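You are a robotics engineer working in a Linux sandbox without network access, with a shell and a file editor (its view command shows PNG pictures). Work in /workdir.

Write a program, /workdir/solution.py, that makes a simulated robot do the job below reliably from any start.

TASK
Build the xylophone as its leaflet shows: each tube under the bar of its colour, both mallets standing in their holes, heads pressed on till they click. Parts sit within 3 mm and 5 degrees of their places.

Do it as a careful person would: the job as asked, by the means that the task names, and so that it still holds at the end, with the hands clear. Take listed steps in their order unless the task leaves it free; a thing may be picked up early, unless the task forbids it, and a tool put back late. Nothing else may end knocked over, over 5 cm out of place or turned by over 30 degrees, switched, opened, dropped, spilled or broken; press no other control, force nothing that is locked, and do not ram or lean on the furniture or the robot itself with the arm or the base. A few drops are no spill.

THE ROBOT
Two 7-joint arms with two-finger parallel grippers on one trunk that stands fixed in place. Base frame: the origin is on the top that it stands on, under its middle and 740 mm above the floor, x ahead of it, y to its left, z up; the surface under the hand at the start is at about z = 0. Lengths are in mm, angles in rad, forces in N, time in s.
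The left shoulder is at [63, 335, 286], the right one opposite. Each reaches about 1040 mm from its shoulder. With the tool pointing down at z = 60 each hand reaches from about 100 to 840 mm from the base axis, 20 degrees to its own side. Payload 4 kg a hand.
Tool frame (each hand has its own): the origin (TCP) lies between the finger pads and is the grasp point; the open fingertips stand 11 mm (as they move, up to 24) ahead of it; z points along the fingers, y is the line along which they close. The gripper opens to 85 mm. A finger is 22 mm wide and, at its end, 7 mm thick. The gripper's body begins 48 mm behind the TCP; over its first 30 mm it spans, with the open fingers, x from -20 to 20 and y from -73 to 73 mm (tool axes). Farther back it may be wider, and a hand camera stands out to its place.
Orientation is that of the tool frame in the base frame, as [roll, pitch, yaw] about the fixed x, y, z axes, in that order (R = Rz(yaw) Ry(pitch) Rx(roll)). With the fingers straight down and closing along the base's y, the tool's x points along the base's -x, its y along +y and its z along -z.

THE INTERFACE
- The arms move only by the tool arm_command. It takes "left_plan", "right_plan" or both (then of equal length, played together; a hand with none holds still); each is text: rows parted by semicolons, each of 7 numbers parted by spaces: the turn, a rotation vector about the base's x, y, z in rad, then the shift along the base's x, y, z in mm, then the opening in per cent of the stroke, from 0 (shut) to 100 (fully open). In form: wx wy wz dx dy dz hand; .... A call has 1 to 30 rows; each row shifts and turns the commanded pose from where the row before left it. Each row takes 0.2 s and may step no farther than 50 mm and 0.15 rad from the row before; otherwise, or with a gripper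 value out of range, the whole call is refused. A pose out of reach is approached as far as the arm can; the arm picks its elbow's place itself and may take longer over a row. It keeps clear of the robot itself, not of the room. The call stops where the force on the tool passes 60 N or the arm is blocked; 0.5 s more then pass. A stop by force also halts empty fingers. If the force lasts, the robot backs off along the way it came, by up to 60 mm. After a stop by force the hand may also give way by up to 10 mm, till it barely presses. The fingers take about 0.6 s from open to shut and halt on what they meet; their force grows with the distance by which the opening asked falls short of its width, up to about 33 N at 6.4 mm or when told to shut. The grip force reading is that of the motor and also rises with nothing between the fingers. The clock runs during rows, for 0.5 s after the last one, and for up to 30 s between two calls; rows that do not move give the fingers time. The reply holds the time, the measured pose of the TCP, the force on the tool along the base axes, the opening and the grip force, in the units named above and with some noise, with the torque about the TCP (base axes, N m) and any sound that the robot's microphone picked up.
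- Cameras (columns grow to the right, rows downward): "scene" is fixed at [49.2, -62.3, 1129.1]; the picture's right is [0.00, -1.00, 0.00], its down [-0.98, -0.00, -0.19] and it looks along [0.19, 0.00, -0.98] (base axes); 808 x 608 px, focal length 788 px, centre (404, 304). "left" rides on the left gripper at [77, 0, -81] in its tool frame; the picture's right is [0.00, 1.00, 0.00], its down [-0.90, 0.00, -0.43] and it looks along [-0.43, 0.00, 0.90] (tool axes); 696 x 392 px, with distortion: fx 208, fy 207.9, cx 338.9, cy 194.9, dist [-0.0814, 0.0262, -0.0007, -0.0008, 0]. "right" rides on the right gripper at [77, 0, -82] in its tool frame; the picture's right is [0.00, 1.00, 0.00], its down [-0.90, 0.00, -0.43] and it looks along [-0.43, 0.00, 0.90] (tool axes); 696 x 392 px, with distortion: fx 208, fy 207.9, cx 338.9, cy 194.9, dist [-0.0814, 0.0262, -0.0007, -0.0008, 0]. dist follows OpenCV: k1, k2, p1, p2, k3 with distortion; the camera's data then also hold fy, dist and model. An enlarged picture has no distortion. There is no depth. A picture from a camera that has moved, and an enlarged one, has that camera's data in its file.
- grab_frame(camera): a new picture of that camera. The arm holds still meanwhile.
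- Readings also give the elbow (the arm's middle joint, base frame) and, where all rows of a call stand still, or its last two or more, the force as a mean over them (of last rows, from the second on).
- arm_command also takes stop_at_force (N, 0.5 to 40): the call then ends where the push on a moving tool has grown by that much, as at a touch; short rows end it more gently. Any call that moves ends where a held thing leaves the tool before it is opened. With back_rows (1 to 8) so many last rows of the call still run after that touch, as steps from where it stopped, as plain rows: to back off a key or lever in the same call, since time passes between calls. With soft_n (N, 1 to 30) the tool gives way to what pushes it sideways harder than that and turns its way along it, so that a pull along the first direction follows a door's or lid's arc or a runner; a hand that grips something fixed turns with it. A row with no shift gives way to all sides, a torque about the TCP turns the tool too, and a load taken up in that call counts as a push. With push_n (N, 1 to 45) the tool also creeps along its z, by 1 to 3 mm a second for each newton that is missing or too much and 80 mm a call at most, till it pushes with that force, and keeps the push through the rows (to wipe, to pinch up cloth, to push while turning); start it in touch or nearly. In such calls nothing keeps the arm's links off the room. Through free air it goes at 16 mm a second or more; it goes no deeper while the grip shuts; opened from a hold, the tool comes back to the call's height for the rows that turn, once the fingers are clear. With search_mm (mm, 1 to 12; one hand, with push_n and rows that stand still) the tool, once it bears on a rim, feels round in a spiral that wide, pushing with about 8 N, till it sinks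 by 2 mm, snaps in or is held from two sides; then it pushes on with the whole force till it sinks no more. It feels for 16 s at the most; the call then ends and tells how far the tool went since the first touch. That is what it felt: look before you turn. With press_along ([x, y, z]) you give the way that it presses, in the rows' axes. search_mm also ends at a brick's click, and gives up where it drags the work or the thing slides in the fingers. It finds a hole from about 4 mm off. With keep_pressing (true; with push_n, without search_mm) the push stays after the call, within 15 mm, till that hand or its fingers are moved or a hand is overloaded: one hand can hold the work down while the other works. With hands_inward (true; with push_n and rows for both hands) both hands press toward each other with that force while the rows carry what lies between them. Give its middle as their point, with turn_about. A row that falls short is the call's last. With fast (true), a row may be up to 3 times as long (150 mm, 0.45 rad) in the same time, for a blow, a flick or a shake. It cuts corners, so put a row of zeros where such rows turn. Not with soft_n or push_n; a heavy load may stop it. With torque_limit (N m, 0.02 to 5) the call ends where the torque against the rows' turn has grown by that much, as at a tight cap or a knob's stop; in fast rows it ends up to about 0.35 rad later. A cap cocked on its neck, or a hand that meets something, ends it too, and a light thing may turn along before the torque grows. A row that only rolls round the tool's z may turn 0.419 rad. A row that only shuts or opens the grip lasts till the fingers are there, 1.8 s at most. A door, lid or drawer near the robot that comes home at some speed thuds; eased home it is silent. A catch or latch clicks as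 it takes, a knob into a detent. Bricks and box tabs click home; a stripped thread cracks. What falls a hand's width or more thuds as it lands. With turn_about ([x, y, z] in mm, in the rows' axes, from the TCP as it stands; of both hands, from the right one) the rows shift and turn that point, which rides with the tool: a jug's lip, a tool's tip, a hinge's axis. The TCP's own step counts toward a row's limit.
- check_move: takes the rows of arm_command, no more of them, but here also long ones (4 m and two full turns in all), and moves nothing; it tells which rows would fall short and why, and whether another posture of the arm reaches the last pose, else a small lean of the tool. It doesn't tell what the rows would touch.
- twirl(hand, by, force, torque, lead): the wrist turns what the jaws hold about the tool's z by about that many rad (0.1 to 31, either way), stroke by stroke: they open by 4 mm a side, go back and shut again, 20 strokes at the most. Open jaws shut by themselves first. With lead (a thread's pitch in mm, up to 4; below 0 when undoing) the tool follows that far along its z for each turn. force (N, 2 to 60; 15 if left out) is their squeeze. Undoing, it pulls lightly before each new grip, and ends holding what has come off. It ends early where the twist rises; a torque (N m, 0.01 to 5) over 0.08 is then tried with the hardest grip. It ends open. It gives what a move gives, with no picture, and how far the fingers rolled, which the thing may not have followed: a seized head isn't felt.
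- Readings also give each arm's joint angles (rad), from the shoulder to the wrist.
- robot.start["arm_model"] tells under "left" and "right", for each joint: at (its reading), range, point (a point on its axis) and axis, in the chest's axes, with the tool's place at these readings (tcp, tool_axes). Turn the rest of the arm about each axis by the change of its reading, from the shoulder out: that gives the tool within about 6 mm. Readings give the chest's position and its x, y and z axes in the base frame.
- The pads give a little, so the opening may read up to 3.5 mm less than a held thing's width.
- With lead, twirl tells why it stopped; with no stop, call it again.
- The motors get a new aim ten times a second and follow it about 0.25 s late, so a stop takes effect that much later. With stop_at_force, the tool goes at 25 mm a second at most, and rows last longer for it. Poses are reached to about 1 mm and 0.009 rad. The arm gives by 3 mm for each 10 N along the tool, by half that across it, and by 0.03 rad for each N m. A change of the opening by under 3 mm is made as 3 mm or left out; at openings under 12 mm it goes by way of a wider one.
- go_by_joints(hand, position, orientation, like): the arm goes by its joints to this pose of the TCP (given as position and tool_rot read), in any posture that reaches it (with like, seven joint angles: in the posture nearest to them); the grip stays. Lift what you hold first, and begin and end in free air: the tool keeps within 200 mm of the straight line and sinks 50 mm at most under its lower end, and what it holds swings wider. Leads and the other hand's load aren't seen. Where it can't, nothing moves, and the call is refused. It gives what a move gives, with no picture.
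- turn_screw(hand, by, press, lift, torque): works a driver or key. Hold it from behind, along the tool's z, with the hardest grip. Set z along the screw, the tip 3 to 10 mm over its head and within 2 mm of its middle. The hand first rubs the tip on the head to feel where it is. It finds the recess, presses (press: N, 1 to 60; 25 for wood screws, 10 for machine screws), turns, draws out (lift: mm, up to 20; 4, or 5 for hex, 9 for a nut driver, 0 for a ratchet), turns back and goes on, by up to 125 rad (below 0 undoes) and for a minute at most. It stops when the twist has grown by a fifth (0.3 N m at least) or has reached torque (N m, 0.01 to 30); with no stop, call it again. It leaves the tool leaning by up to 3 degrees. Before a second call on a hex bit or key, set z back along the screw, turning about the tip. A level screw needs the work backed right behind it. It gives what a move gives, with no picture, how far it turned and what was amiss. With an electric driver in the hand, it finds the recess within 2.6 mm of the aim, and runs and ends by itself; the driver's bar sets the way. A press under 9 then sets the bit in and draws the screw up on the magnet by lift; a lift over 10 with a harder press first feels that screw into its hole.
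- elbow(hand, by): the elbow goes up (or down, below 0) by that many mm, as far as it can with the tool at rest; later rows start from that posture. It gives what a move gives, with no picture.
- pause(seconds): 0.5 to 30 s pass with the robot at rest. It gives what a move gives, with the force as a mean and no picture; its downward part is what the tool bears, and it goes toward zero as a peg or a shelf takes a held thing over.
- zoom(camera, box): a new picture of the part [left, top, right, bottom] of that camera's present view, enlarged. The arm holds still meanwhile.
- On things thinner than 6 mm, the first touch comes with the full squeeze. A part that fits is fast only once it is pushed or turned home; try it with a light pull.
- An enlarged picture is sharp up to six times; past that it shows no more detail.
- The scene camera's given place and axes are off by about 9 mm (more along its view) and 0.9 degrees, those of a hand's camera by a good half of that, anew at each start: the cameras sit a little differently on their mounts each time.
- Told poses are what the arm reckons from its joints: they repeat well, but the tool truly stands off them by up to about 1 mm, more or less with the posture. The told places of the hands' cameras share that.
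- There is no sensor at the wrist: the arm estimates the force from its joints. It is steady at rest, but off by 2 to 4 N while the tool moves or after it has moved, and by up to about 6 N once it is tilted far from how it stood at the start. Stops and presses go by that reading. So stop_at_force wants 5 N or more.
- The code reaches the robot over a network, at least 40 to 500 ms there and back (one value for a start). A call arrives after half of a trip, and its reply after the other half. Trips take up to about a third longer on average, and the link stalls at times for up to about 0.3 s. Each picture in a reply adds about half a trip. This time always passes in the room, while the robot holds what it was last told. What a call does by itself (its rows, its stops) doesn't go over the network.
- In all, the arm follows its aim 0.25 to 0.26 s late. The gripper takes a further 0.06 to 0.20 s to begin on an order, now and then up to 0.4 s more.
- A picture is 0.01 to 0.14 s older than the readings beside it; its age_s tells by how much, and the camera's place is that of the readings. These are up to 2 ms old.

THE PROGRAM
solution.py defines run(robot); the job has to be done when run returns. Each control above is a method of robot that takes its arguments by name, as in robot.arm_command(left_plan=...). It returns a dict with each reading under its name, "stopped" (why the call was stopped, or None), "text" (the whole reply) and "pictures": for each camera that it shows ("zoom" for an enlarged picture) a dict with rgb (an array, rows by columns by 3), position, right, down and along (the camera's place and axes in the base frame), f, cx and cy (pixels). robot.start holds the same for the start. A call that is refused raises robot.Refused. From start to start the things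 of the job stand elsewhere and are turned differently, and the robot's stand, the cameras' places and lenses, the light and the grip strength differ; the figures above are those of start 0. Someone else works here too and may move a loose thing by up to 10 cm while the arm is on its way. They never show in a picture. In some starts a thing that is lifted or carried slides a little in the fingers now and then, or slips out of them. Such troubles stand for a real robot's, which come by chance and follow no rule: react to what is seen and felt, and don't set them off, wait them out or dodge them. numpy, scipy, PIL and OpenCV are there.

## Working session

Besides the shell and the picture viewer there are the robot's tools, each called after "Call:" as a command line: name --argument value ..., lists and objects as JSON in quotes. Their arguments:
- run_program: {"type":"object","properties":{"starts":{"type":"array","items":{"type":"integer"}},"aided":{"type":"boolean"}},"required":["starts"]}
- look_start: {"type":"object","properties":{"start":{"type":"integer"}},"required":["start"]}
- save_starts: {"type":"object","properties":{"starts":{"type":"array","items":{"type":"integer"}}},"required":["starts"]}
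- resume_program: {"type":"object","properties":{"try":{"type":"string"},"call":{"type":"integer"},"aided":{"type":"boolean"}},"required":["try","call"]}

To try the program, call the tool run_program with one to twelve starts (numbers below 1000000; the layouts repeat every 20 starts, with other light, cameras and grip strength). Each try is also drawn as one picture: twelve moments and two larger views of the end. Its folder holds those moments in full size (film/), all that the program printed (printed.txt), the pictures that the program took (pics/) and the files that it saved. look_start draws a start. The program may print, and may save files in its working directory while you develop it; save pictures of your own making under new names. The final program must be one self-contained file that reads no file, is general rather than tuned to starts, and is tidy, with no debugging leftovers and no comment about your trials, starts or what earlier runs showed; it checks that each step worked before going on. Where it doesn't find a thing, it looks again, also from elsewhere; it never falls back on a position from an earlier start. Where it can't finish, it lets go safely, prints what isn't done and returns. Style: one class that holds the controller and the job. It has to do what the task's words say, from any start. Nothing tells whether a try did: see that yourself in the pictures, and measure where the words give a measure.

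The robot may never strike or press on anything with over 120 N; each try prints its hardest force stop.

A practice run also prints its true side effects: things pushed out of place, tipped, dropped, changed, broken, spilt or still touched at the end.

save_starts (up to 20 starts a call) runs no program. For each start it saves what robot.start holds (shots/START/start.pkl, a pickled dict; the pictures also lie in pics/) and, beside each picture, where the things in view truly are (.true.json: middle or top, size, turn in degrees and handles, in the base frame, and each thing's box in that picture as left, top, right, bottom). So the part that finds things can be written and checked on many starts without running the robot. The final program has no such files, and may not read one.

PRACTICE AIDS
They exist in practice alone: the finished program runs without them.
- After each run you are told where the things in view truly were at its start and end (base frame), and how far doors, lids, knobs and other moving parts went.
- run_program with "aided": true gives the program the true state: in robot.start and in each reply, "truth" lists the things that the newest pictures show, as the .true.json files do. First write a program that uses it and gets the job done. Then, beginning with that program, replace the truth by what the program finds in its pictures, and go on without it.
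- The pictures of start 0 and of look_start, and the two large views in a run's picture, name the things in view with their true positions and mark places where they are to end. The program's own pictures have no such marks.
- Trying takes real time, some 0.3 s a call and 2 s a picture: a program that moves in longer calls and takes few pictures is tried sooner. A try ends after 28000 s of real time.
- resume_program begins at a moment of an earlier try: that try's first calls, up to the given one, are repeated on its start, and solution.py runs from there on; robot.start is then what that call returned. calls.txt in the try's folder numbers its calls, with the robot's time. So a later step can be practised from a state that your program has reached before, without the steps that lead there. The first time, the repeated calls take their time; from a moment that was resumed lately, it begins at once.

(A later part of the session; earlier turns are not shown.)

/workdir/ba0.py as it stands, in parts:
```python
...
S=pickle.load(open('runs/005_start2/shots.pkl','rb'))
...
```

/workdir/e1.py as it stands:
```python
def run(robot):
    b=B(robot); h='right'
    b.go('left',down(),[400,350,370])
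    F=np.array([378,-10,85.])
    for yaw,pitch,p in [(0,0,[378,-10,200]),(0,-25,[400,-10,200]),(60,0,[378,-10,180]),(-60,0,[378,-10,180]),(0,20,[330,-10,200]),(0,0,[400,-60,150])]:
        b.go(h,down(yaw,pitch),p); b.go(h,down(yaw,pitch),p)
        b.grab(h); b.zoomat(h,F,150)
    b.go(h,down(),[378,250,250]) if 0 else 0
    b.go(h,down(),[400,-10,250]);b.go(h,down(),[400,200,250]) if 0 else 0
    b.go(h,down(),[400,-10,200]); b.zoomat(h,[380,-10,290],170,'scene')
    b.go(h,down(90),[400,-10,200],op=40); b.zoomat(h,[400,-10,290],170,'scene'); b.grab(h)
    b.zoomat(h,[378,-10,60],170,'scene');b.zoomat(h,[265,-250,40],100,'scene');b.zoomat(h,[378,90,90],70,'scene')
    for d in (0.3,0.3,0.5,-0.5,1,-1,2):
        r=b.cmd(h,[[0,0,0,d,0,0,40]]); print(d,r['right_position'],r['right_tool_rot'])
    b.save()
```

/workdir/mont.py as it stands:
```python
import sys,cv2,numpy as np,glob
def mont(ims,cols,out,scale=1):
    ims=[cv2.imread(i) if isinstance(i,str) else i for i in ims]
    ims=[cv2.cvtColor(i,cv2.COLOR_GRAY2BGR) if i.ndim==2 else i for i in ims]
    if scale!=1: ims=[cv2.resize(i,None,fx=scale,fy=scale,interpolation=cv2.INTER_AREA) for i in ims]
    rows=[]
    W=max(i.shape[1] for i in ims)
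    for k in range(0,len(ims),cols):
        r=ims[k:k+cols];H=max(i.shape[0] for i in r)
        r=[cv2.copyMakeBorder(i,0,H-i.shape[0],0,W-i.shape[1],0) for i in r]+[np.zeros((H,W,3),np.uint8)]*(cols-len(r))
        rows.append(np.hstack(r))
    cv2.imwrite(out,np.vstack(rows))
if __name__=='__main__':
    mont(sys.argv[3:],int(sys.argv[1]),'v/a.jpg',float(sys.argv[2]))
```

View /workdir/v/a.jpg

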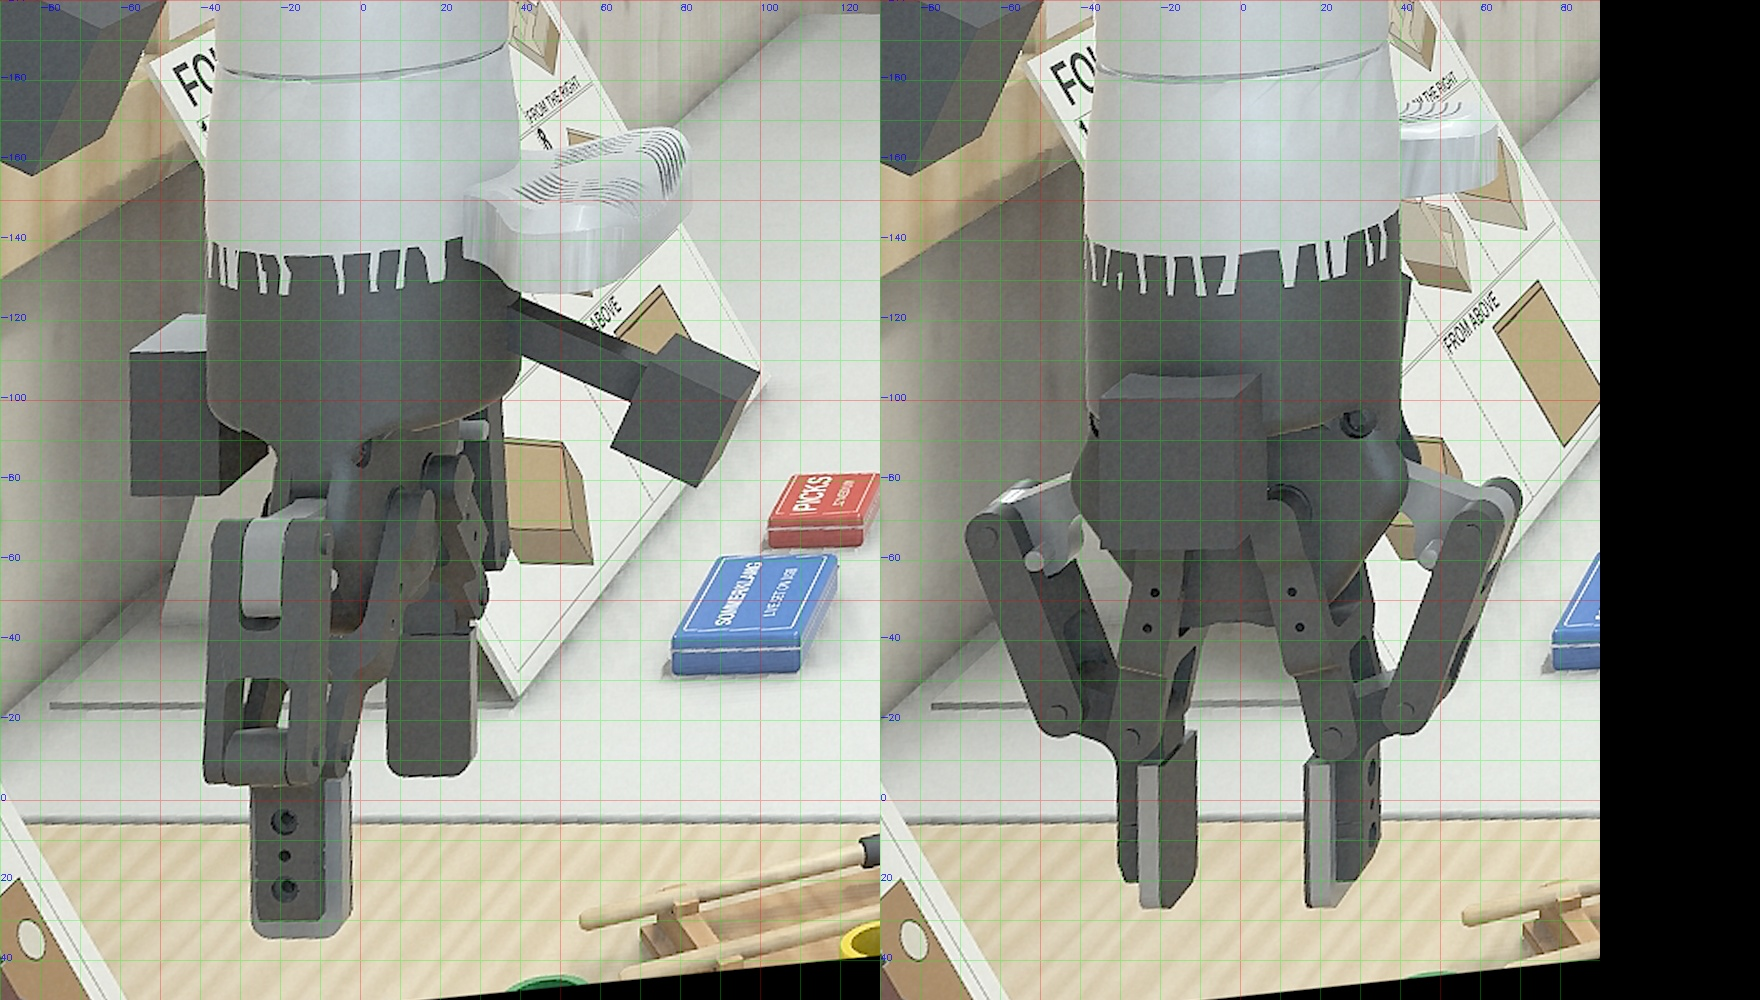

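```bash
cd /workdir; mkdir -p src old; mv e1.py e2.py e3.py lib0.py ba0.py old/; cat > src/a_geometry.py <<'E'
"""Builds the xylophone of the leaflet: tubes, bars, mallet sticks, mallet heads.

Every thing is a model of convex solids and flat circles. The same models serve to find
the things in the hand cameras' pictures, to measure a part between the fingers, and to
draw the height map on which grips and ways are checked. Lengths are in mm, angles in
rad, and a pose is a 4 x 4 matrix.
"""
from functools import lru_cache
from itertools import product
from types import SimpleNamespace as Record

import cv2
import numpy as np
from scipy.optimize import least_squares
from scipy.spatial import ConvexHull
from scipy.spatial.transform import Rotation

DEG = np.pi / 180
UP = np.array([0.0, 0.0, 1.0])
HANDS = ("left", "right")


# ---------------------------------------------------------------- geometry

def pose(position=(0, 0, 0), turn=(0, 0, 0)):
    result = np.eye(4)
    result[:3, :3] = cv2.Rodrigues(np.array(turn, float))[0]
    result[:3, 3] = position
    return result


def pose_from_axes(position, x, y, z):
    result = pose(position)
    result[:3, :3] = Rotation.from_matrix(np.column_stack([x, y, z])).as_matrix()
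    return result


def inverse(frame):
    return np.linalg.inv(frame)


def apply(frame, points):
    return np.asarray(points, float) @ frame[:3, :3].T + frame[:3, 3]


def raised(frame, height):
    return pose(height * UP) @ frame


def difference(start, end):
    """The turn and the shift, in base axes, that lead from one pose to another."""
    turn = Rotation.from_matrix(end[:3, :3] @ start[:3, :3].T).as_rotvec()
    return np.r_[turn, end[:3, 3] - start[:3, 3]]


def nudged(frame, step, pivot=None):
    """The pose turned about a pivot (by default its origin) and shifted, in base axes."""
    pivot = frame[:3, 3] if pivot is None else pivot
    return pose(pivot + step[3:], step[:3]) @ pose(-pivot) @ frame


def unit(vector):
    return vector / np.linalg.norm(vector, axis=-1, keepdims=True)


def downward(position, yaw, pitch=0.0):
    """A tool pose with the fingers down and the camera on the side given by yaw."""
    return pose(position, yaw * UP) @ pose(turn=(np.pi, 0, 0)) @ pose(turn=(0, pitch, 0))


def circle(radius, centre=(0, 0, 0), count=48):
    angles = np.linspace(0, 2 * np.pi, count, endpoint=False)
    return radius * np.column_stack([np.cos(angles), np.sin(angles), 0 * angles]) + centre


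def lathe(*profile, count=48):
    return np.vstack([circle(radius, (0, 0, z), count) for radius, z in profile])


def block(xs, ys, zs):
    return np.array(list(product(xs, ys, zs)), float)


def prism(xs, corners):
    return np.array([(x, y, z) for x in xs for y, z in corners], float)


def skin(solids, spacing):
    """Points spread over the surface of convex solids."""
    points = []
    for solid in solids:
        for a, b, c in solid[ConvexHull(solid).simplices]:
            count = int(np.linalg.norm([a - b, b - c, c - a], axis=1).max() / spacing) + 1
            i, j = np.triu_indices(count + 1)
            points.append(a + np.outer(i, b - a) / count + np.outer(j - i, c - a) / count)
    points = np.vstack(points)
    corners = np.vstack(solids)
    kept = np.unique(np.round(points / (0.6 * spacing)), axis=0, return_index=True)[1]
    return np.vstack([points[kept], corners])


# ---------------------------------------------------------------- the hand and the arm

STROKE = 85.0
PAD_HALF_WIDTH = 11.0


def finger_tip(gap):
    """How far the fingertips stand ahead of the TCP at an opening."""
    return np.sqrt(57.5 ** 2 - (gap / 2 - 5.5) ** 2) - 33.0


@lru_cache(maxsize=None)
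def finger_solids(gap):
    y, tip = gap / 2, finger_tip(gap)
    knuckle = -88 + 0.3 * (STROKE - gap)
    side = [
        block((-11, 11), (y, y + 7.5), (tip - 38, tip)),
        prism((-9, 9), [(y + 5, tip - 5), (y + 12.5, tip - 6), (y + 32, tip - 47),
                        (y + 2, tip - 47)]),
        prism((-15, 15), [(y + 21, tip - 45), (y + 33, tip - 48), (69, knuckle),
                          (64, knuckle - 8), (30, -88)]),
        prism((-20, 20), [(y + 1, tip - 38), (y + 14, tip - 40), (20, -80), (6, -78)]),
    ]
    return side + [solid * (1, -1, 1) for solid in side]


HAND_BODY = [
    prism((-20, 20), [(-22, -47), (22, -47), (43, -78), (-43, -78), (38, -95), (-38, -95)]),
    lathe((30, -84), (40, -96), (40, -250), (48, -270), (48, -350), count=12),
    block((-59, -30), (-19, 19), (-118, -75)),
    prism((-17, 17), [(60, -87), (84, -75), (101, -106), (77, -119), (35, -126), (35, -112)]
          )[:, [1, 0, 2]],
    block((25, 73), (-47, 47), (-168, -134)),
]


@lru_cache(maxsize=None)
def hand_points(gap):
    return np.vstack([skin(finger_solids(gap), 5), skin(HAND_BODY, 9)])


def read_arm(start, hand):
    """The arm's joints in the base frame, from the model that the robot gives."""
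    model = start["arm_model"][hand]
    chest = pose_from_axes(start["chest position"], *start["chest axes"])
    return Record(at=np.array(model["at"]), range=np.array(model["range"]),
                  points=apply(chest, model["point"]),
                  axes=unit(np.array(model["axis"]) @ chest[:3, :3].T),
                  tool=chest @ pose_from_axes(model["tcp"], *model["tool_axes"]))


def forward(arm, angles):
    """The tool's pose, and each joint's point and axis, at these joint angles."""
    link, points, axes = np.eye(4), [], []
    for point, axis, angle in zip(arm.points, arm.axes, angles - arm.at):
        points.append(apply(link, point))
        axes.append(link[:3, :3] @ axis)
        joint = pose(point, angle * axis)
        joint[:3, 3] -= joint[:3, :3] @ point
        link = link @ joint
    return link @ arm.tool, np.array(points), np.array(axes)


def posture(arm, target):
    """Joint angles that reach a pose with the elbow up and room to spare, or None."""
    wrist = apply(target, (0, 0, -310)) - arm.points[1]
    if not 265 < np.linalg.norm(wrist) < 722:
        return None
    heading = np.arctan2(wrist[1], wrist[0]) * arm.axes[0, 2]
    free = [0, 1, 3, 4, 5, 6]
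    for swivel in (0, 0.5, -0.5, 1, -1):
        angles = np.array([heading + swivel, 0.4, swivel, 1.6, 0, 1.1, 0])
        for _ in range(25):
            tool, points, axes = forward(arm, angles)
            error = difference(tool, target) / (1, 1, 1, 300, 300, 300)
            if np.abs(error).max() < 2e-3:
                break
            slopes = np.hstack([axes, np.cross(axes, tool[:3, 3] - points) / 300])[free]
            step = np.linalg.solve(slopes @ slopes.T + 2e-3 * np.eye(6), slopes @ error)
            angles[free] += step * min(1, 0.8 / np.abs(step).max())
        else:
            continue
        if np.cos(angles[4]) < -0.5:
            angles[4:] = angles[4] + np.pi, -angles[5], angles[6] + np.pi
        angles = (angles + np.pi) % (2 * np.pi) - np.pi
        spare = np.minimum(angles - arm.range[:, 0], arm.range[:, 1] - angles)
        if (spare > (0.2, 0.1, 0.1, 0.04, 0.2, 0.06, 0.15)).all() and points[3, 2] > 340:
            return angles
    return None


E
cat > collect.py <<'E'
import pickle
def run(robot):
    st=robot.start; arms={h:read_arm(st,h) for h in HANDS}; S=dict(st); shots=[]
    def cur(h): return pose(S[h+'_position'],Rotation.from_euler('xyz',S[h+'_tool_rot']).as_rotvec())
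    def go(h,T):
        d=difference(cur(h),T);n=int(max(np.linalg.norm(d[:3])/.14,np.linalg.norm(d[3:])/48))+1
        t=';'.join([' '.join('%.4f'%v for v in d/n)+' 100']*n+['0 0 0 0 0 0 100'])
        if len(shots)==2: print(robot.check_move(**{h+'_plan':t}))
        S.update(robot.arm_command(**{h+'_plan':t}))
    def joints(h,T):
        q=posture(arms[h],T)
        try: S.update(robot.go_by_joints(hand=h,position=T[:3,3].tolist(),orientation=Rotation.from_matrix(T[:3,:3]).as_euler('xyz').tolist(),like=q.tolist()))
        except robot.Refused as e: print('refused',h,e)
    for h in HANDS:
        T=cur(h);T[2,3]=410;T[0,3]=min(T[0,3],420);go(h,T)
    park={h:downward((150,s*650,400),s*1.3) for h,s in zip(HANDS,(1,-1))}
    for h in HANDS: joints(h,park[h])
    for h,ys in (('left',(330,10)),('right',(-640,-310))):
        for y in ys:
            go(h,downward((340,y,400),0))
            for box in ([219,5,459,140],[219,105,459,240]):
                z=robot.zoom(camera=h,box=box)['pictures']['zoom'];shots.append((h,z))
        if h=='left': go(h,park[h])
    pickle.dump((st,shots),open('shots.pkl','wb'))
E
cat src/a_geometry.py collect.py > solution.py; python3 -c "
from solution import *
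import pickle,time
st=pickle.load(open('shots/0/start.pkl','rb'));a=read_arm(st,'right');t=time.time()
for T in [downward((340,-310,400),0),downward((150,-650,400),-1.3),downward((378,-10,100),0),downward((378,-10,100),np.pi),downward((400,-416,30),np.pi,-.78),downward((400,-416,30),np.pi,.78),downward((151,-329,70),0,.5),downward((151,-329,70),0,-.5)]: print(posture(a,T),T[:3,2].round(2))
print(time.time()-t,len(hand_points(40)),time.time()-t)
"
```

```text
[ 6.70212416e-02 -7.97492203e-02  0.00000000e+00  1.63705642e+00
  6.81538774e-05  1.58432459e+00 -6.70930709e-02] [ 0. -0. -1.]
[-1.30015813e+00  4.27645308e-02  0.00000000e+00  1.51753155e+00
  8.30244960e-05  1.58134092e+00  8.72514396e-05] [-0. -0. -1.]
[ 7.85258408e-01  5.87618773e-01  0.00000000e+00  1.78994290e+00
  5.16277769e-05  7.63744865e-01 -7.85274497e-01] [ 0. -0. -1.]
[ 7.85578045e-01  5.87453373e-01  0.00000000e+00  1.78798416e+00
 -9.92444293e-05  7.66215689e-01  2.35607247e+00] [ 0.  0. -1.]
None [ 0.7   0.   -0.71]
[ 0.11480054  1.09938601  0.5         1.41850643 -0.22501528  1.47811344
 -2.71709634] [-0.7   0.   -0.71]
None [ 0.48 -0.   -0.88]
None [-0.48 -0.   -0.88]
0.00962972640991211 7458 0.03281354904174805
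```

Call:
run_program --starts '[3,4,6,9,14,18]'

```text
start 3: the program ran to its end; ended at 31 s after 18 calls; force stops 0; side effects: none; picture: runs/008_start3/film.png
truly, at the start (base frame, mm): red resonator tube middle [149.0, -619.0, 37.0], turned -52.0 degrees; red-dot bar middle [305.0, -104.0, 6.0], turned -94.0 degrees; orange resonator tube middle [219.0, -480.0, 33.0], turned -8.0 degrees; orange-dot bar middle [262.0, -227.0, 6.0], turned -99.0 degrees; yellow resonator tube middle [297.0, -644.0, 29.0], turned -96.0 degrees; yellow-dot bar middle [370.0, 31.0, 6.0], turned 86.0 degrees; green resonator tube middle [198.0, -298.0, 24.0], turned -127.0 degrees; green-dot bar middle [348.0, -167.0, 6.0], turned -91.0 degrees; blue resonator tube middle [247.0, -645.0, 21.0], turned 77.0 degrees; blue-dot bar middle [362.0, -39.0, 6.0], turned -84.0 degrees; mallet stick middle [463.0, -754.0, 19.0], turned -106.0 degrees; mallet stick middle [449.0, -801.0, 19.0], turned -106.0 degrees; mallet head middle [350.0, -742.0, 12.0], turned 97.0 degrees; mallet head middle [213.0, -593.0, 12.0], turned -57.0 degrees; brown pizza-style box inner wall middle [195.0, -941.0, 2.0], turned to -0.0 degrees (shut 90.0, open 0.0); brown pizza-style box wall top middle [195.0, -970.0, 2.0], turned to -0.0 degrees (shut 90.0, open 0.0)
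truly, at the end (base frame, mm): red resonator tube middle [149.0, -619.0, 37.0], turned -52.0 degrees; red-dot bar middle [305.0, -104.0, 6.0], turned -94.0 degrees; orange resonator tube middle [219.0, -480.0, 33.0], turned -8.0 degrees; orange-dot bar middle [262.0, -227.0, 6.0], turned -99.0 degrees; yellow resonator tube middle [297.0, -644.0, 29.0], turned -96.0 degrees; yellow-dot bar middle [370.0, 31.0, 6.0], turned 86.0 degrees; green resonator tube middle [198.0, -298.0, 24.0], turned -127.0 degrees; green-dot bar middle [348.0, -167.0, 6.0], turned -91.0 degrees; blue resonator tube middle [247.0, -645.0, 21.0], turned 77.0 degrees; blue-dot bar middle [362.0, -39.0, 6.0], turned -84.0 degrees; mallet stick middle [463.0, -754.0, 19.0], turned -106.0 degrees; mallet stick middle [449.0, -801.0, 19.0], turned -106.0 degrees; mallet head middle [350.0, -742.0, 12.0], turned 97.0 degrees; mallet head middle [213.0, -593.0, 12.0], turned -57.0 degrees; xylophone frame middle [328.0, -410.0, 57.0], turned -90.0 degrees; xylophone leaflet middle [550.0, -387.0, 133.0], turned -90.0 degrees
truly, parts that move: brown pizza-style box inner wall turns from 90 (shut) to 0 (open) degrees: -0 at the start, -0 to -0 on the way, -0 at the end; brown pizza-style box wall top turns from 90 (shut) to 0 (open) degrees: -0 at the start, -0 to -0 on the way, -0 at the end
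{'stopped': None, 'text': 'every row is in reach', 'every row is in reach': '', 'pictures': {}}

start 4: the program ran to its end; ended at 39 s after 18 calls; force stops 0; side effects: none; picture: runs/008_start4/film.png
truly, at the start (base frame, mm): red resonator tube middle [432.0, -223.0, 37.0], turned 6.0 degrees; red-dot bar middle [357.0, 345.0, 6.0], turned -93.0 degrees; orange resonator tube middle [358.0, -235.0, 33.0], turned 99.0 degrees; orange-dot bar middle [82.0, 120.0, 6.0], turned 112.0 degrees; yellow resonator tube middle [223.0, 101.0, 29.0], turned 71.0 degrees; yellow-dot bar middle [478.0, 469.0, 6.0], turned -84.0 degrees; green resonator tube middle [368.0, -154.0, 24.0], turned -15.0 degrees; green-dot bar middle [255.0, 239.0, 6.0], turned 116.0 degrees; blue resonator tube middle [129.0, 20.0, 21.0], turned -148.0 degrees; blue-dot bar middle [267.0, 432.0, 6.0], turned -64.0 degrees; mallet stick middle [411.0, -297.0, 19.0], turned -96.0 degrees; mallet stick middle [406.0, -345.0, 19.0], turned -96.0 degrees; mallet head middle [186.0, -115.0, 12.0], turned -112.0 degrees; mallet head middle [236.0, -147.0, 12.0], turned -107.0 degrees; xylophone leaflet middle [570.0, 52.0, 133.0], turned -89.0 degrees; xylophone frame middle [328.0, 40.0, 57.0], turned -90.0 degrees
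truly, at the end (base frame, mm): red resonator tube middle [432.0, -223.0, 37.0], turned 6.0 degrees; red-dot bar middle [357.0, 345.0, 6.0], turned -93.0 degrees; orange resonator tube middle [358.0, -235.0, 33.0], turned 99.0 degrees; orange-dot bar middle [82.0, 120.0, 6.0], turned 112.0 degrees; yellow resonator tube middle [223.0, 101.0, 29.0], turned 71.0 degrees; yellow-dot bar middle [478.0, 469.0, 6.0], turned -84.0 degrees; green resonator tube middle [368.0, -154.0, 24.0], turned -15.0 degrees; green-dot bar middle [255.0, 239.0, 6.0], turned 116.0 degrees; blue resonator tube middle [129.0, 20.0, 21.0], turned -148.0 degrees; blue-dot bar middle [267.0, 432.0, 6.0], turned -64.0 degrees; mallet stick middle [411.0, -297.0, 19.0], turned -96.0 degrees; mallet stick middle [406.0, -345.0, 19.0], turned -96.0 degrees; mallet head middle [186.0, -115.0, 12.0], turned -112.0 degrees; mallet head middle [236.0, -147.0, 12.0], turned -107.0 degrees; yellow plug middle [173.0, 674.0, 6.0], turned 148.0 degrees; yellow plug middle [213.0, 674.0, 6.0], turned 17.0 degrees
truly, parts that move: brown pizza-style box right side turns from 90 (shut) to 0 (open) degrees: 0 at the start, 0 to 0 on the way, 0 at the end; brown pizza-style box left side turns from 90 (shut) to 0 (open) degrees: 0 at the start, 0 to 0 on the way, 0 at the end
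{'stopped': None, 'text': 'every row is in reach', 'every row is in reach': '', 'pictures': {}}

start 6: the program ran to its end; ended at 35 s after 18 calls; force stops 0; side effects: none; picture: runs/008_start6/film.png
truly, at the start (base frame, mm): red resonator tube middle [372.0, -349.0, 37.0], turned 121.0 degrees; red-dot bar middle [410.0, 192.0, 6.0], turned -92.0 degrees; orange resonator tube middle [407.0, -296.0, 33.0], turned 99.0 degrees; orange-dot bar middle [411.0, 83.0, 6.0], turned -89.0 degrees; yellow resonator tube middle [272.0, -74.0, 29.0], turned 39.0 degrees; yellow-dot bar middle [406.0, 304.0, 6.0], turned -87.0 degrees; green resonator tube middle [207.0, -166.0, 24.0], turned 46.0 degrees; green-dot bar middle [367.0, 137.0, 6.0], turned -86.0 degrees; blue resonator tube middle [487.0, 6.0, 21.0], turned -142.0 degrees; blue-dot bar middle [379.0, 249.0, 6.0], turned -85.0 degrees; mallet stick middle [433.0, -431.0, 19.0], turned -83.0 degrees; mallet stick middle [439.0, -479.0, 19.0], turned -83.0 degrees; mallet head middle [538.0, -366.0, 12.0], turned 46.0 degrees; mallet head middle [324.0, -508.0, 12.0], turned -94.0 degrees; stick rest middle [436.0, -455.0, 10.0], turned -83.0 degrees; xylophone leaflet middle [632.0, -110.0, 133.0], turned -90.0 degrees
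truly, at the end (base frame, mm): red resonator tube middle [372.0, -349.0, 37.0], turned 121.0 degrees; red-dot bar middle [410.0, 192.0, 6.0], turned -92.0 degrees; orange resonator tube middle [407.0, -296.0, 33.0], turned 99.0 degrees; orange-dot bar middle [411.0, 83.0, 6.0], turned -89.0 degrees; yellow resonator tube middle [272.0, -74.0, 29.0], turned 39.0 degrees; yellow-dot bar middle [406.0, 304.0, 6.0], turned -87.0 degrees; green resonator tube middle [207.0, -166.0, 24.0], turned 46.0 degrees; green-dot bar middle [367.0, 137.0, 6.0], turned -86.0 degrees; blue resonator tube middle [487.0, 6.0, 21.0], turned -142.0 degrees; blue-dot bar middle [379.0, 249.0, 6.0], turned -85.0 degrees; mallet stick middle [433.0, -431.0, 19.0], turned -83.0 degrees; mallet stick middle [439.0, -479.0, 19.0], turned -83.0 degrees; mallet head middle [538.0, -366.0, 12.0], turned 46.0 degrees; mallet head middle [324.0, -508.0, 12.0], turned -94.0 degrees; xylophone frame middle [378.0, -110.0, 57.0], turned -90.0 degrees; yellow plug middle [223.0, 524.0, 6.0], turned 148.0 degrees
truly, parts that move: brown pizza-style box inner wall turns from 90 (shut) to 0 (open) degrees: -0 at the start, -0 to -0 on the way, -0 at the end; brown pizza-style box wall top turns from 90 (shut) to 0 (open) degrees: -0 at the start, -0 to -0 on the way, -0 at the end; brown pizza-style box left front ear turns from 90 (shut) to 0 (open) degrees: -0 at the start, -0 to -0 on the way, -0 at the end
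{'stopped': None, 'text': 'every row is in reach', 'every row is in reach': '', 'pictures': {}}

start 9: the program ran to its end; ended at 35 s after 18 calls; force stops 0; side effects: none; picture: runs/008_start9/film.png
truly, at the start (base frame, mm): red resonator tube middle [603.0, -375.0, 37.0], turned -6.0 degrees; red-dot bar middle [298.0, 192.0, 6.0], turned -84.0 degrees; orange resonator tube middle [164.0, -371.0, 33.0], turned 152.0 degrees; orange-dot bar middle [159.0, -22.0, 6.0], turned 1.0 degrees; yellow resonator tube middle [421.0, -333.0, 29.0], turned -3.0 degrees; yellow-dot bar middle [486.0, 319.0, 6.0], turned -93.0 degrees; green resonator tube middle [241.0, -73.0, 24.0], turned 29.0 degrees; green-dot bar middle [375.0, 85.0, 6.0], turned -110.0 degrees; blue resonator tube middle [267.0, -313.0, 21.0], turned -92.0 degrees; blue-dot bar middle [394.0, 265.0, 6.0], turned -86.0 degrees; mallet stick middle [428.0, -429.0, 19.0], turned -76.0 degrees; mallet stick middle [440.0, -477.0, 19.0], turned -76.0 degrees; mallet head middle [168.0, -245.0, 12.0], turned 31.0 degrees; mallet head middle [331.0, -333.0, 12.0], turned 117.0 degrees; xylophone frame middle [378.0, -110.0, 57.0], turned -90.0 degrees; xylophone leaflet middle [615.0, -112.0, 133.0], turned -91.0 degrees
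truly, at the end (base frame, mm): red resonator tube middle [603.0, -375.0, 37.0], turned -6.0 degrees; red-dot bar middle [298.0, 192.0, 6.0], turned -84.0 degrees; orange resonator tube middle [164.0, -371.0, 33.0], turned 152.0 degrees; orange-dot bar middle [159.0, -22.0, 6.0], turned 1.0 degrees; yellow resonator tube middle [421.0, -333.0, 29.0], turned -3.0 degrees; yellow-dot bar middle [486.0, 319.0, 6.0], turned -93.0 degrees; green resonator tube middle [241.0, -73.0, 24.0], turned 29.0 degrees; green-dot bar middle [375.0, 85.0, 6.0], turned -110.0 degrees; blue resonator tube middle [267.0, -313.0, 21.0], turned -92.0 degrees; blue-dot bar middle [394.0, 265.0, 6.0], turned -86.0 degrees; mallet stick middle [428.0, -429.0, 19.0], turned -76.0 degrees; mallet stick middle [440.0, -477.0, 19.0], turned -76.0 degrees; mallet head middle [168.0, -245.0, 12.0], turned 31.0 degrees; mallet head middle [331.0, -333.0, 12.0], turned 117.0 degrees; xylophone frame middle [378.0, -110.0, 57.0], turned -90.0 degrees; yellow plug middle [223.0, 524.0, 6.0], turned 148.0 degrees
truly, parts that move: brown pizza-style box right front ear turns from 90 (shut) to 0 (open) degrees: -0 at the start, -0 to -0 on the way, -0 at the end; brown pizza-style box inner wall turns from 90 (shut) to 0 (open) degrees: -0 at the start, -0 to -0 on the way, -0 at the end; brown pizza-style box left front ear turns from 90 (shut) to 0 (open) degrees: -0 at the start, -0 to -0 on the way, -0 at the end
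{'stopped': None, 'text': 'every row is in reach', 'every row is in reach': '', 'pictures': {}}

start 14: the program ran to its end; ended at 35 s after 18 calls; force stops 0; side effects: none; picture: runs/008_start14/film.png
truly, at the start (base frame, mm): red resonator tube middle [436.0, -755.0, 37.0], turned -68.0 degrees; red-dot bar middle [246.0, -170.0, 6.0], turned 89.0 degrees; orange resonator tube middle [369.0, -719.0, 33.0], turned 77.0 degrees; orange-dot bar middle [252.0, -277.0, 6.0], turned -94.0 degrees; yellow resonator tube middle [75.0, -511.0, 29.0], turned 173.0 degrees; yellow-dot bar middle [322.0, -44.0, 6.0], turned -90.0 degrees; green resonator tube middle [-4.0, -602.0, 24.0], turned 108.0 degrees; green-dot bar middle [269.0, -219.0, 6.0], turned -91.0 degrees; blue resonator tube middle [113.0, -561.0, 21.0], turned -96.0 degrees; blue-dot bar middle [135.0, -87.0, 6.0], turned 103.0 degrees; mallet stick middle [213.0, -752.0, 19.0], turned -119.0 degrees; mallet stick middle [190.0, -795.0, 19.0], turned -119.0 degrees; mallet head middle [333.0, -820.0, 12.0], turned -154.0 degrees; mallet head middle [310.0, -673.0, 12.0], turned 2.0 degrees; blue patch lead middle [332.0, 79.0, 3.0]; stick rest middle [201.0, -774.0, 10.0], turned -119.0 degrees
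truly, at the end (base frame, mm): red resonator tube middle [436.0, -755.0, 37.0], turned -68.0 degrees; red-dot bar middle [246.0, -170.0, 6.0], turned 89.0 degrees; orange resonator tube middle [369.0, -719.0, 33.0], turned 77.0 degrees; orange-dot bar middle [252.0, -277.0, 6.0], turned -94.0 degrees; yellow resonator tube middle [75.0, -511.0, 29.0], turned 173.0 degrees; yellow-dot bar middle [322.0, -44.0, 6.0], turned -90.0 degrees; green resonator tube middle [-4.0, -602.0, 24.0], turned 108.0 degrees; green-dot bar middle [269.0, -219.0, 6.0], turned -91.0 degrees; blue resonator tube middle [113.0, -561.0, 21.0], turned -96.0 degrees; blue-dot bar middle [135.0, -87.0, 6.0], turned 103.0 degrees; mallet stick middle [213.0, -752.0, 19.0], turned -119.0 degrees; mallet stick middle [190.0, -795.0, 19.0], turned -119.0 degrees; mallet head middle [333.0, -820.0, 12.0], turned -154.0 degrees; mallet head middle [310.0, -673.0, 12.0], turned 2.0 degrees; xylophone leaflet middle [482.0, -460.0, 133.0], turned -90.0 degrees; xylophone frame middle [228.0, -460.0, 57.0], turned -90.0 degrees
{'stopped': None, 'text': 'every row is in reach', 'every row is in reach': '', 'pictures': {}}

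start 18: the program ran to its end; ended at 41 s after 18 calls; force stops 0; side effects: none; picture: runs/008_start18/film.png
truly, at the start (base frame, mm): red resonator tube middle [220.0, -579.0, 37.0], turned -120.0 degrees; red-dot bar middle [414.0, -66.0, 6.0], turned -94.0 degrees; orange resonator tube middle [432.0, -294.0, 33.0], turned 137.0 degrees; orange-dot bar middle [348.0, -175.0, 6.0], turned -91.0 degrees; yellow resonator tube middle [528.0, -613.0, 29.0], turned -107.0 degrees; yellow-dot bar middle [399.0, 84.0, 6.0], turned -87.0 degrees; green resonator tube middle [454.0, -767.0, 24.0], turned -32.0 degrees; green-dot bar middle [366.0, -122.0, 6.0], turned -86.0 degrees; blue resonator tube middle [373.0, -583.0, 21.0], turned 74.0 degrees; blue-dot bar middle [242.0, -6.0, 6.0], turned -84.0 degrees; mallet stick middle [382.0, -654.0, 19.0], turned -92.0 degrees; mallet stick middle [380.0, -702.0, 19.0], turned -93.0 degrees; mallet head middle [274.0, -549.0, 12.0], turned -103.0 degrees; mallet head middle [429.0, -512.0, 12.0], turned -32.0 degrees; xylophone frame middle [328.0, -360.0, 57.0], turned -90.0 degrees; stick rest middle [381.0, -678.0, 10.0], turned -93.0 degrees
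truly, at the end (base frame, mm): red resonator tube middle [220.0, -579.0, 37.0], turned -120.0 degrees; red-dot bar middle [414.0, -66.0, 6.0], turned -94.0 degrees; orange resonator tube middle [432.0, -294.0, 33.0], turned 137.0 degrees; orange-dot bar middle [348.0, -175.0, 6.0], turned -91.0 degrees; yellow resonator tube middle [528.0, -613.0, 29.0], turned -107.0 degrees; yellow-dot bar middle [399.0, 84.0, 6.0], turned -87.0 degrees; green resonator tube middle [454.0, -767.0, 24.0], turned -32.0 degrees; green-dot bar middle [366.0, -122.0, 6.0], turned -86.0 degrees; blue resonator tube middle [373.0, -583.0, 21.0], turned 74.0 degrees; blue-dot bar middle [242.0, -6.0, 6.0], turned -84.0 degrees; mallet stick middle [382.0, -654.0, 19.0], turned -92.0 degrees; mallet stick middle [380.0, -702.0, 19.0], turned -93.0 degrees; mallet head middle [274.0, -549.0, 12.0], turned -103.0 degrees; mallet head middle [429.0, -512.0, 12.0], turned -32.0 degrees; xylophone frame middle [328.0, -360.0, 57.0], turned -90.0 degrees; xylophone leaflet middle [582.0, -360.0, 133.0], turned -90.0 degrees
{'stopped': None, 'text': 'every row is in reach', 'every row is in reach': '', 'pictures': {}}
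```

```bash
cd /workdir
python3 -c "
from mont import *
ims=[]
for s in (3,4,6,9,14,18):
    f=sorted(glob.glob(f'runs/008_start{s}/pics/*zoom.png'))
    ims+=[f[k] for k in ((2,3,6,7) if s in (4,6,9) else (2,4,6,7))]
mont(ims,4,'v/a.jpg',.68)"
```

```text
(no output)
```

View /workdir/v/a.jpg

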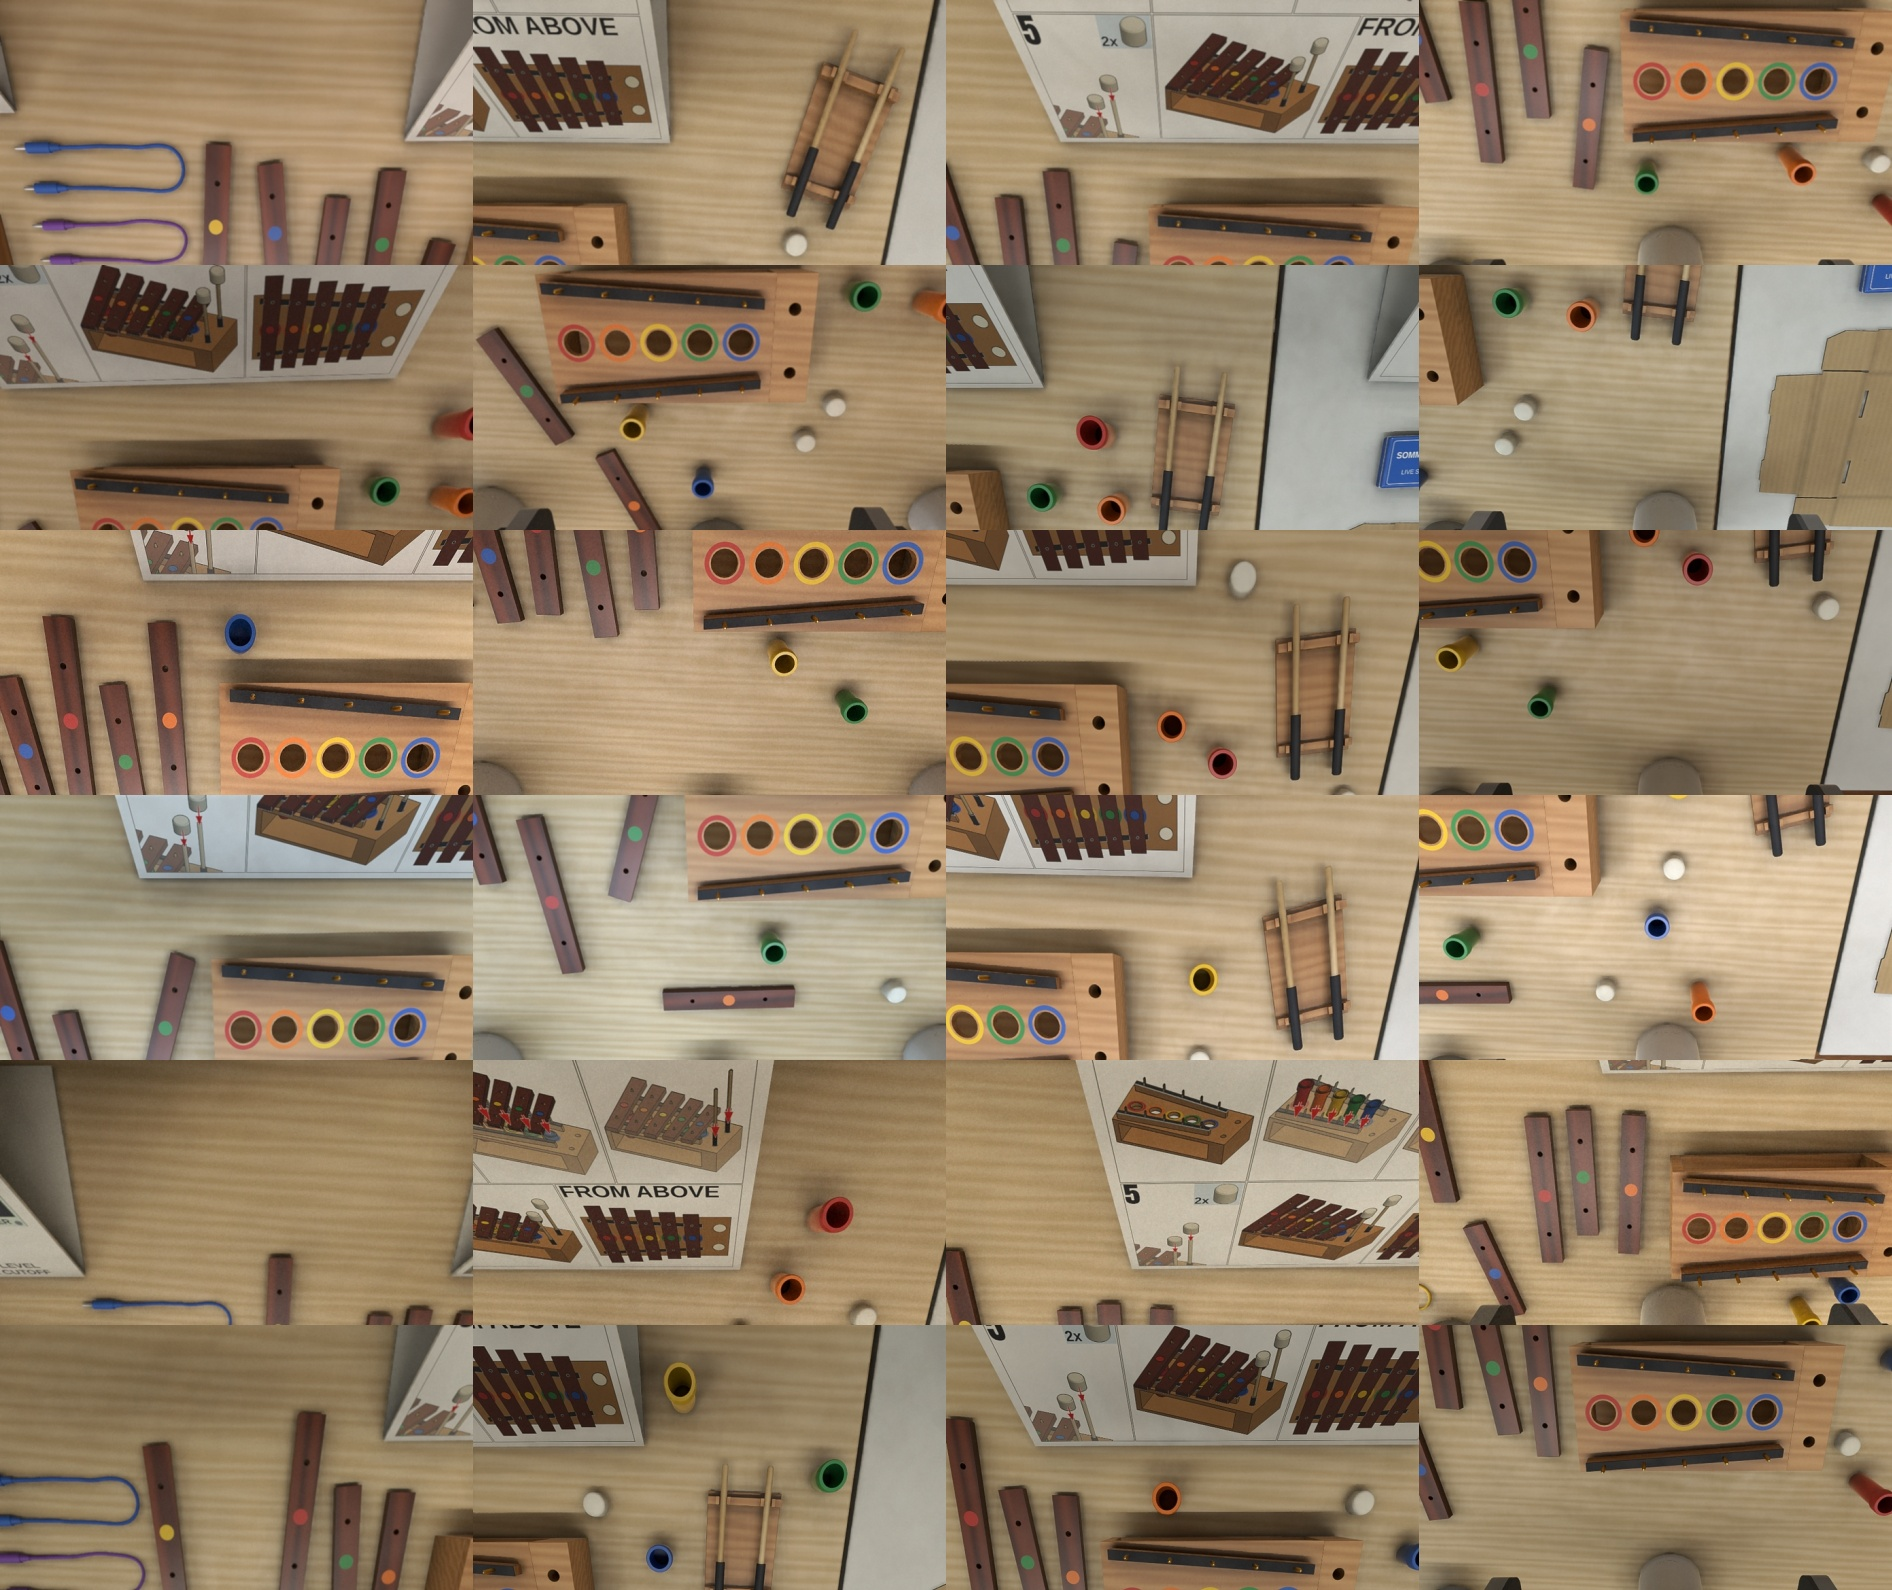

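```bash
cd /workdir; cat > col.py <<'E'
import pickle,numpy as np,cv2
from mont import mont
np.set_printoptions(precision=2,suppress=True,linewidth=200)
ims=[];hist=np.zeros((400,400,3));cnt=np.zeros((400,400))
for s in (3,4,6,9,14,18):
    st,shots=pickle.load(open(f'runs/008_start{s}/shots.pkl','rb'))
    for h in ('left','right'):
        Z=[z for a,z in shots if a==h]
        print(s,h,[np.median(z['rgb'].reshape(-1,3),0).astype(int).tolist() for z in Z], np.median(st['pictures'][h]['rgb'].reshape(-1,3),0))
        L=np.log(np.vstack([cv2.blur(z['rgb'],(7,7))[::4,::4].reshape(-1,3) for z in Z])+4.)
        ab=np.c_[L[:,0]-L[:,1],L[:,1]-L[:,2]];m=np.median(ab,0)
        for r in (.15,.1,.06,.06): k=np.linalg.norm(ab-m,axis=1)<r;m=np.median(ab[k],0)
        tab=np.exp(np.median(L[k],0));print('   table',m,tab,k.mean())
        for z in Z:
            im=cv2.GaussianBlur(z['rgb'].astype(np.float32),(0,0),1.2)*np.array([185,162,125])/tab
            g=np.linalg.norm(np.gradient(im,axis=0),axis=2)+np.linalg.norm(np.gradient(im,axis=1),axis=2)
            L=np.log(im+6);a=L[...,0]-L[...,1];b=L[...,1]-L[...,2];k=g<9
            i=np.clip((a[k]+1.8)*100,0,399).astype(int);j=np.clip((2.2-b[k])*100,0,399).astype(int)
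            np.add.at(hist,(j,i),im[k]);np.add.at(cnt,(j,i),1)
out=np.clip(hist/np.maximum(cnt,1)[...,None],0,255).astype(np.uint8)[...,::-1].copy();out[cnt<1]=255
d=(np.clip(np.log1p(cnt)/8,0,1)*255).astype(np.uint8);d=cv2.applyColorMap(d,cv2.COLORMAP_JET)
o=[]
for im in (out,d):
    im=cv2.resize(im,None,fx=2,fy=2,interpolation=0)
    for v in np.arange(-1.5,2.1,.5):
        cv2.line(im,(int((v+1.8)*200),0),(int((v+1.8)*200),800),(128,128,128));cv2.putText(im,'%.1f'%v,(int((v+1.8)*200),12),0,.4,(0,0,255));cv2.line(im,(0,int((2.2-v)*200)),(800,int((2.2-v)*200)),(128,128,128));cv2.putText(im,'%.1f'%v,(0,int((2.2-v)*200)),0,.4,(0,0,255))
    o.append(im[:700])
mont(o,2,'v/a.jpg')
E
python3 col.py
```

```text
3 left [[186, 159, 125], [185, 160, 128], [161, 135, 102], [172, 145, 113]] [189. 160. 130.]
   table [0.16 0.24] [184. 156. 121.] 0.6110426929392446
3 right [[161, 138, 103], [186, 160, 123], [163, 140, 106], [167, 139, 103]] [204. 174. 133.]
   table [0.14 0.25] [180. 157. 121.] 0.4839754867464227
4 left [[149, 125, 93], [152, 128, 97], [141, 116, 86], [160, 129, 94]] [139. 120.  94.]
   table [0.16 0.27] [161. 137. 104.] 0.5709447572132301
4 right [[174, 175, 169], [151, 132, 99], [151, 136, 107], [161, 144, 113]] [184. 167. 132.]
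   table [0.11 0.24] [155. 137. 106.] 0.40559758386113065
6 left [[162, 137, 104], [190, 163, 127], [167, 136, 101], [178, 148, 113]] [166. 142. 112.]
   table [0.15 0.25] [184. 157. 122.] 0.6326970443349754
6 right [[151, 138, 120], [148, 126, 92], [155, 131, 97], [151, 130, 99]] [144. 123.  95.]
   table [0.14 0.26] [157. 137. 105.] 0.49379838142153415
9 left [[167, 158, 134], [185, 178, 155], [157, 145, 118], [185, 171, 146]] [164. 160. 142.]
   table [0.04 0.14] [184. 177. 153.] 0.6541168191414497
9 right [[181, 170, 153], [163, 140, 108], [183, 157, 122], [206, 181, 147]] [195. 172. 140.]
   table [0.12 0.21] [191. 168. 135.] 0.4814244663382594
14 left [[170, 155, 129], [154, 134, 101], [153, 129, 92], [149, 128, 94]] [156. 137. 105.]
   table [0.16 0.3 ] [163. 139. 102.] 0.5482054890921886
14 right [[157, 132, 95], [186, 154, 112], [175, 149, 109], [170, 137, 99]] [180. 152. 111.]
   table [0.16 0.3 ] [180. 153. 113.] 0.5180623973727422
18 left [[156, 139, 105], [165, 147, 112], [136, 116, 85], [167, 147, 110]] [146. 131. 103.]
   table [0.13 0.28] [166. 146. 110.] 0.6346029791226836
18 right [[148, 129, 96], [156, 135, 102], [140, 118, 87], [151, 127, 93]] [162. 143. 108.]
   table [0.13 0.27] [158. 139. 105.] 0.4873915083274689
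```

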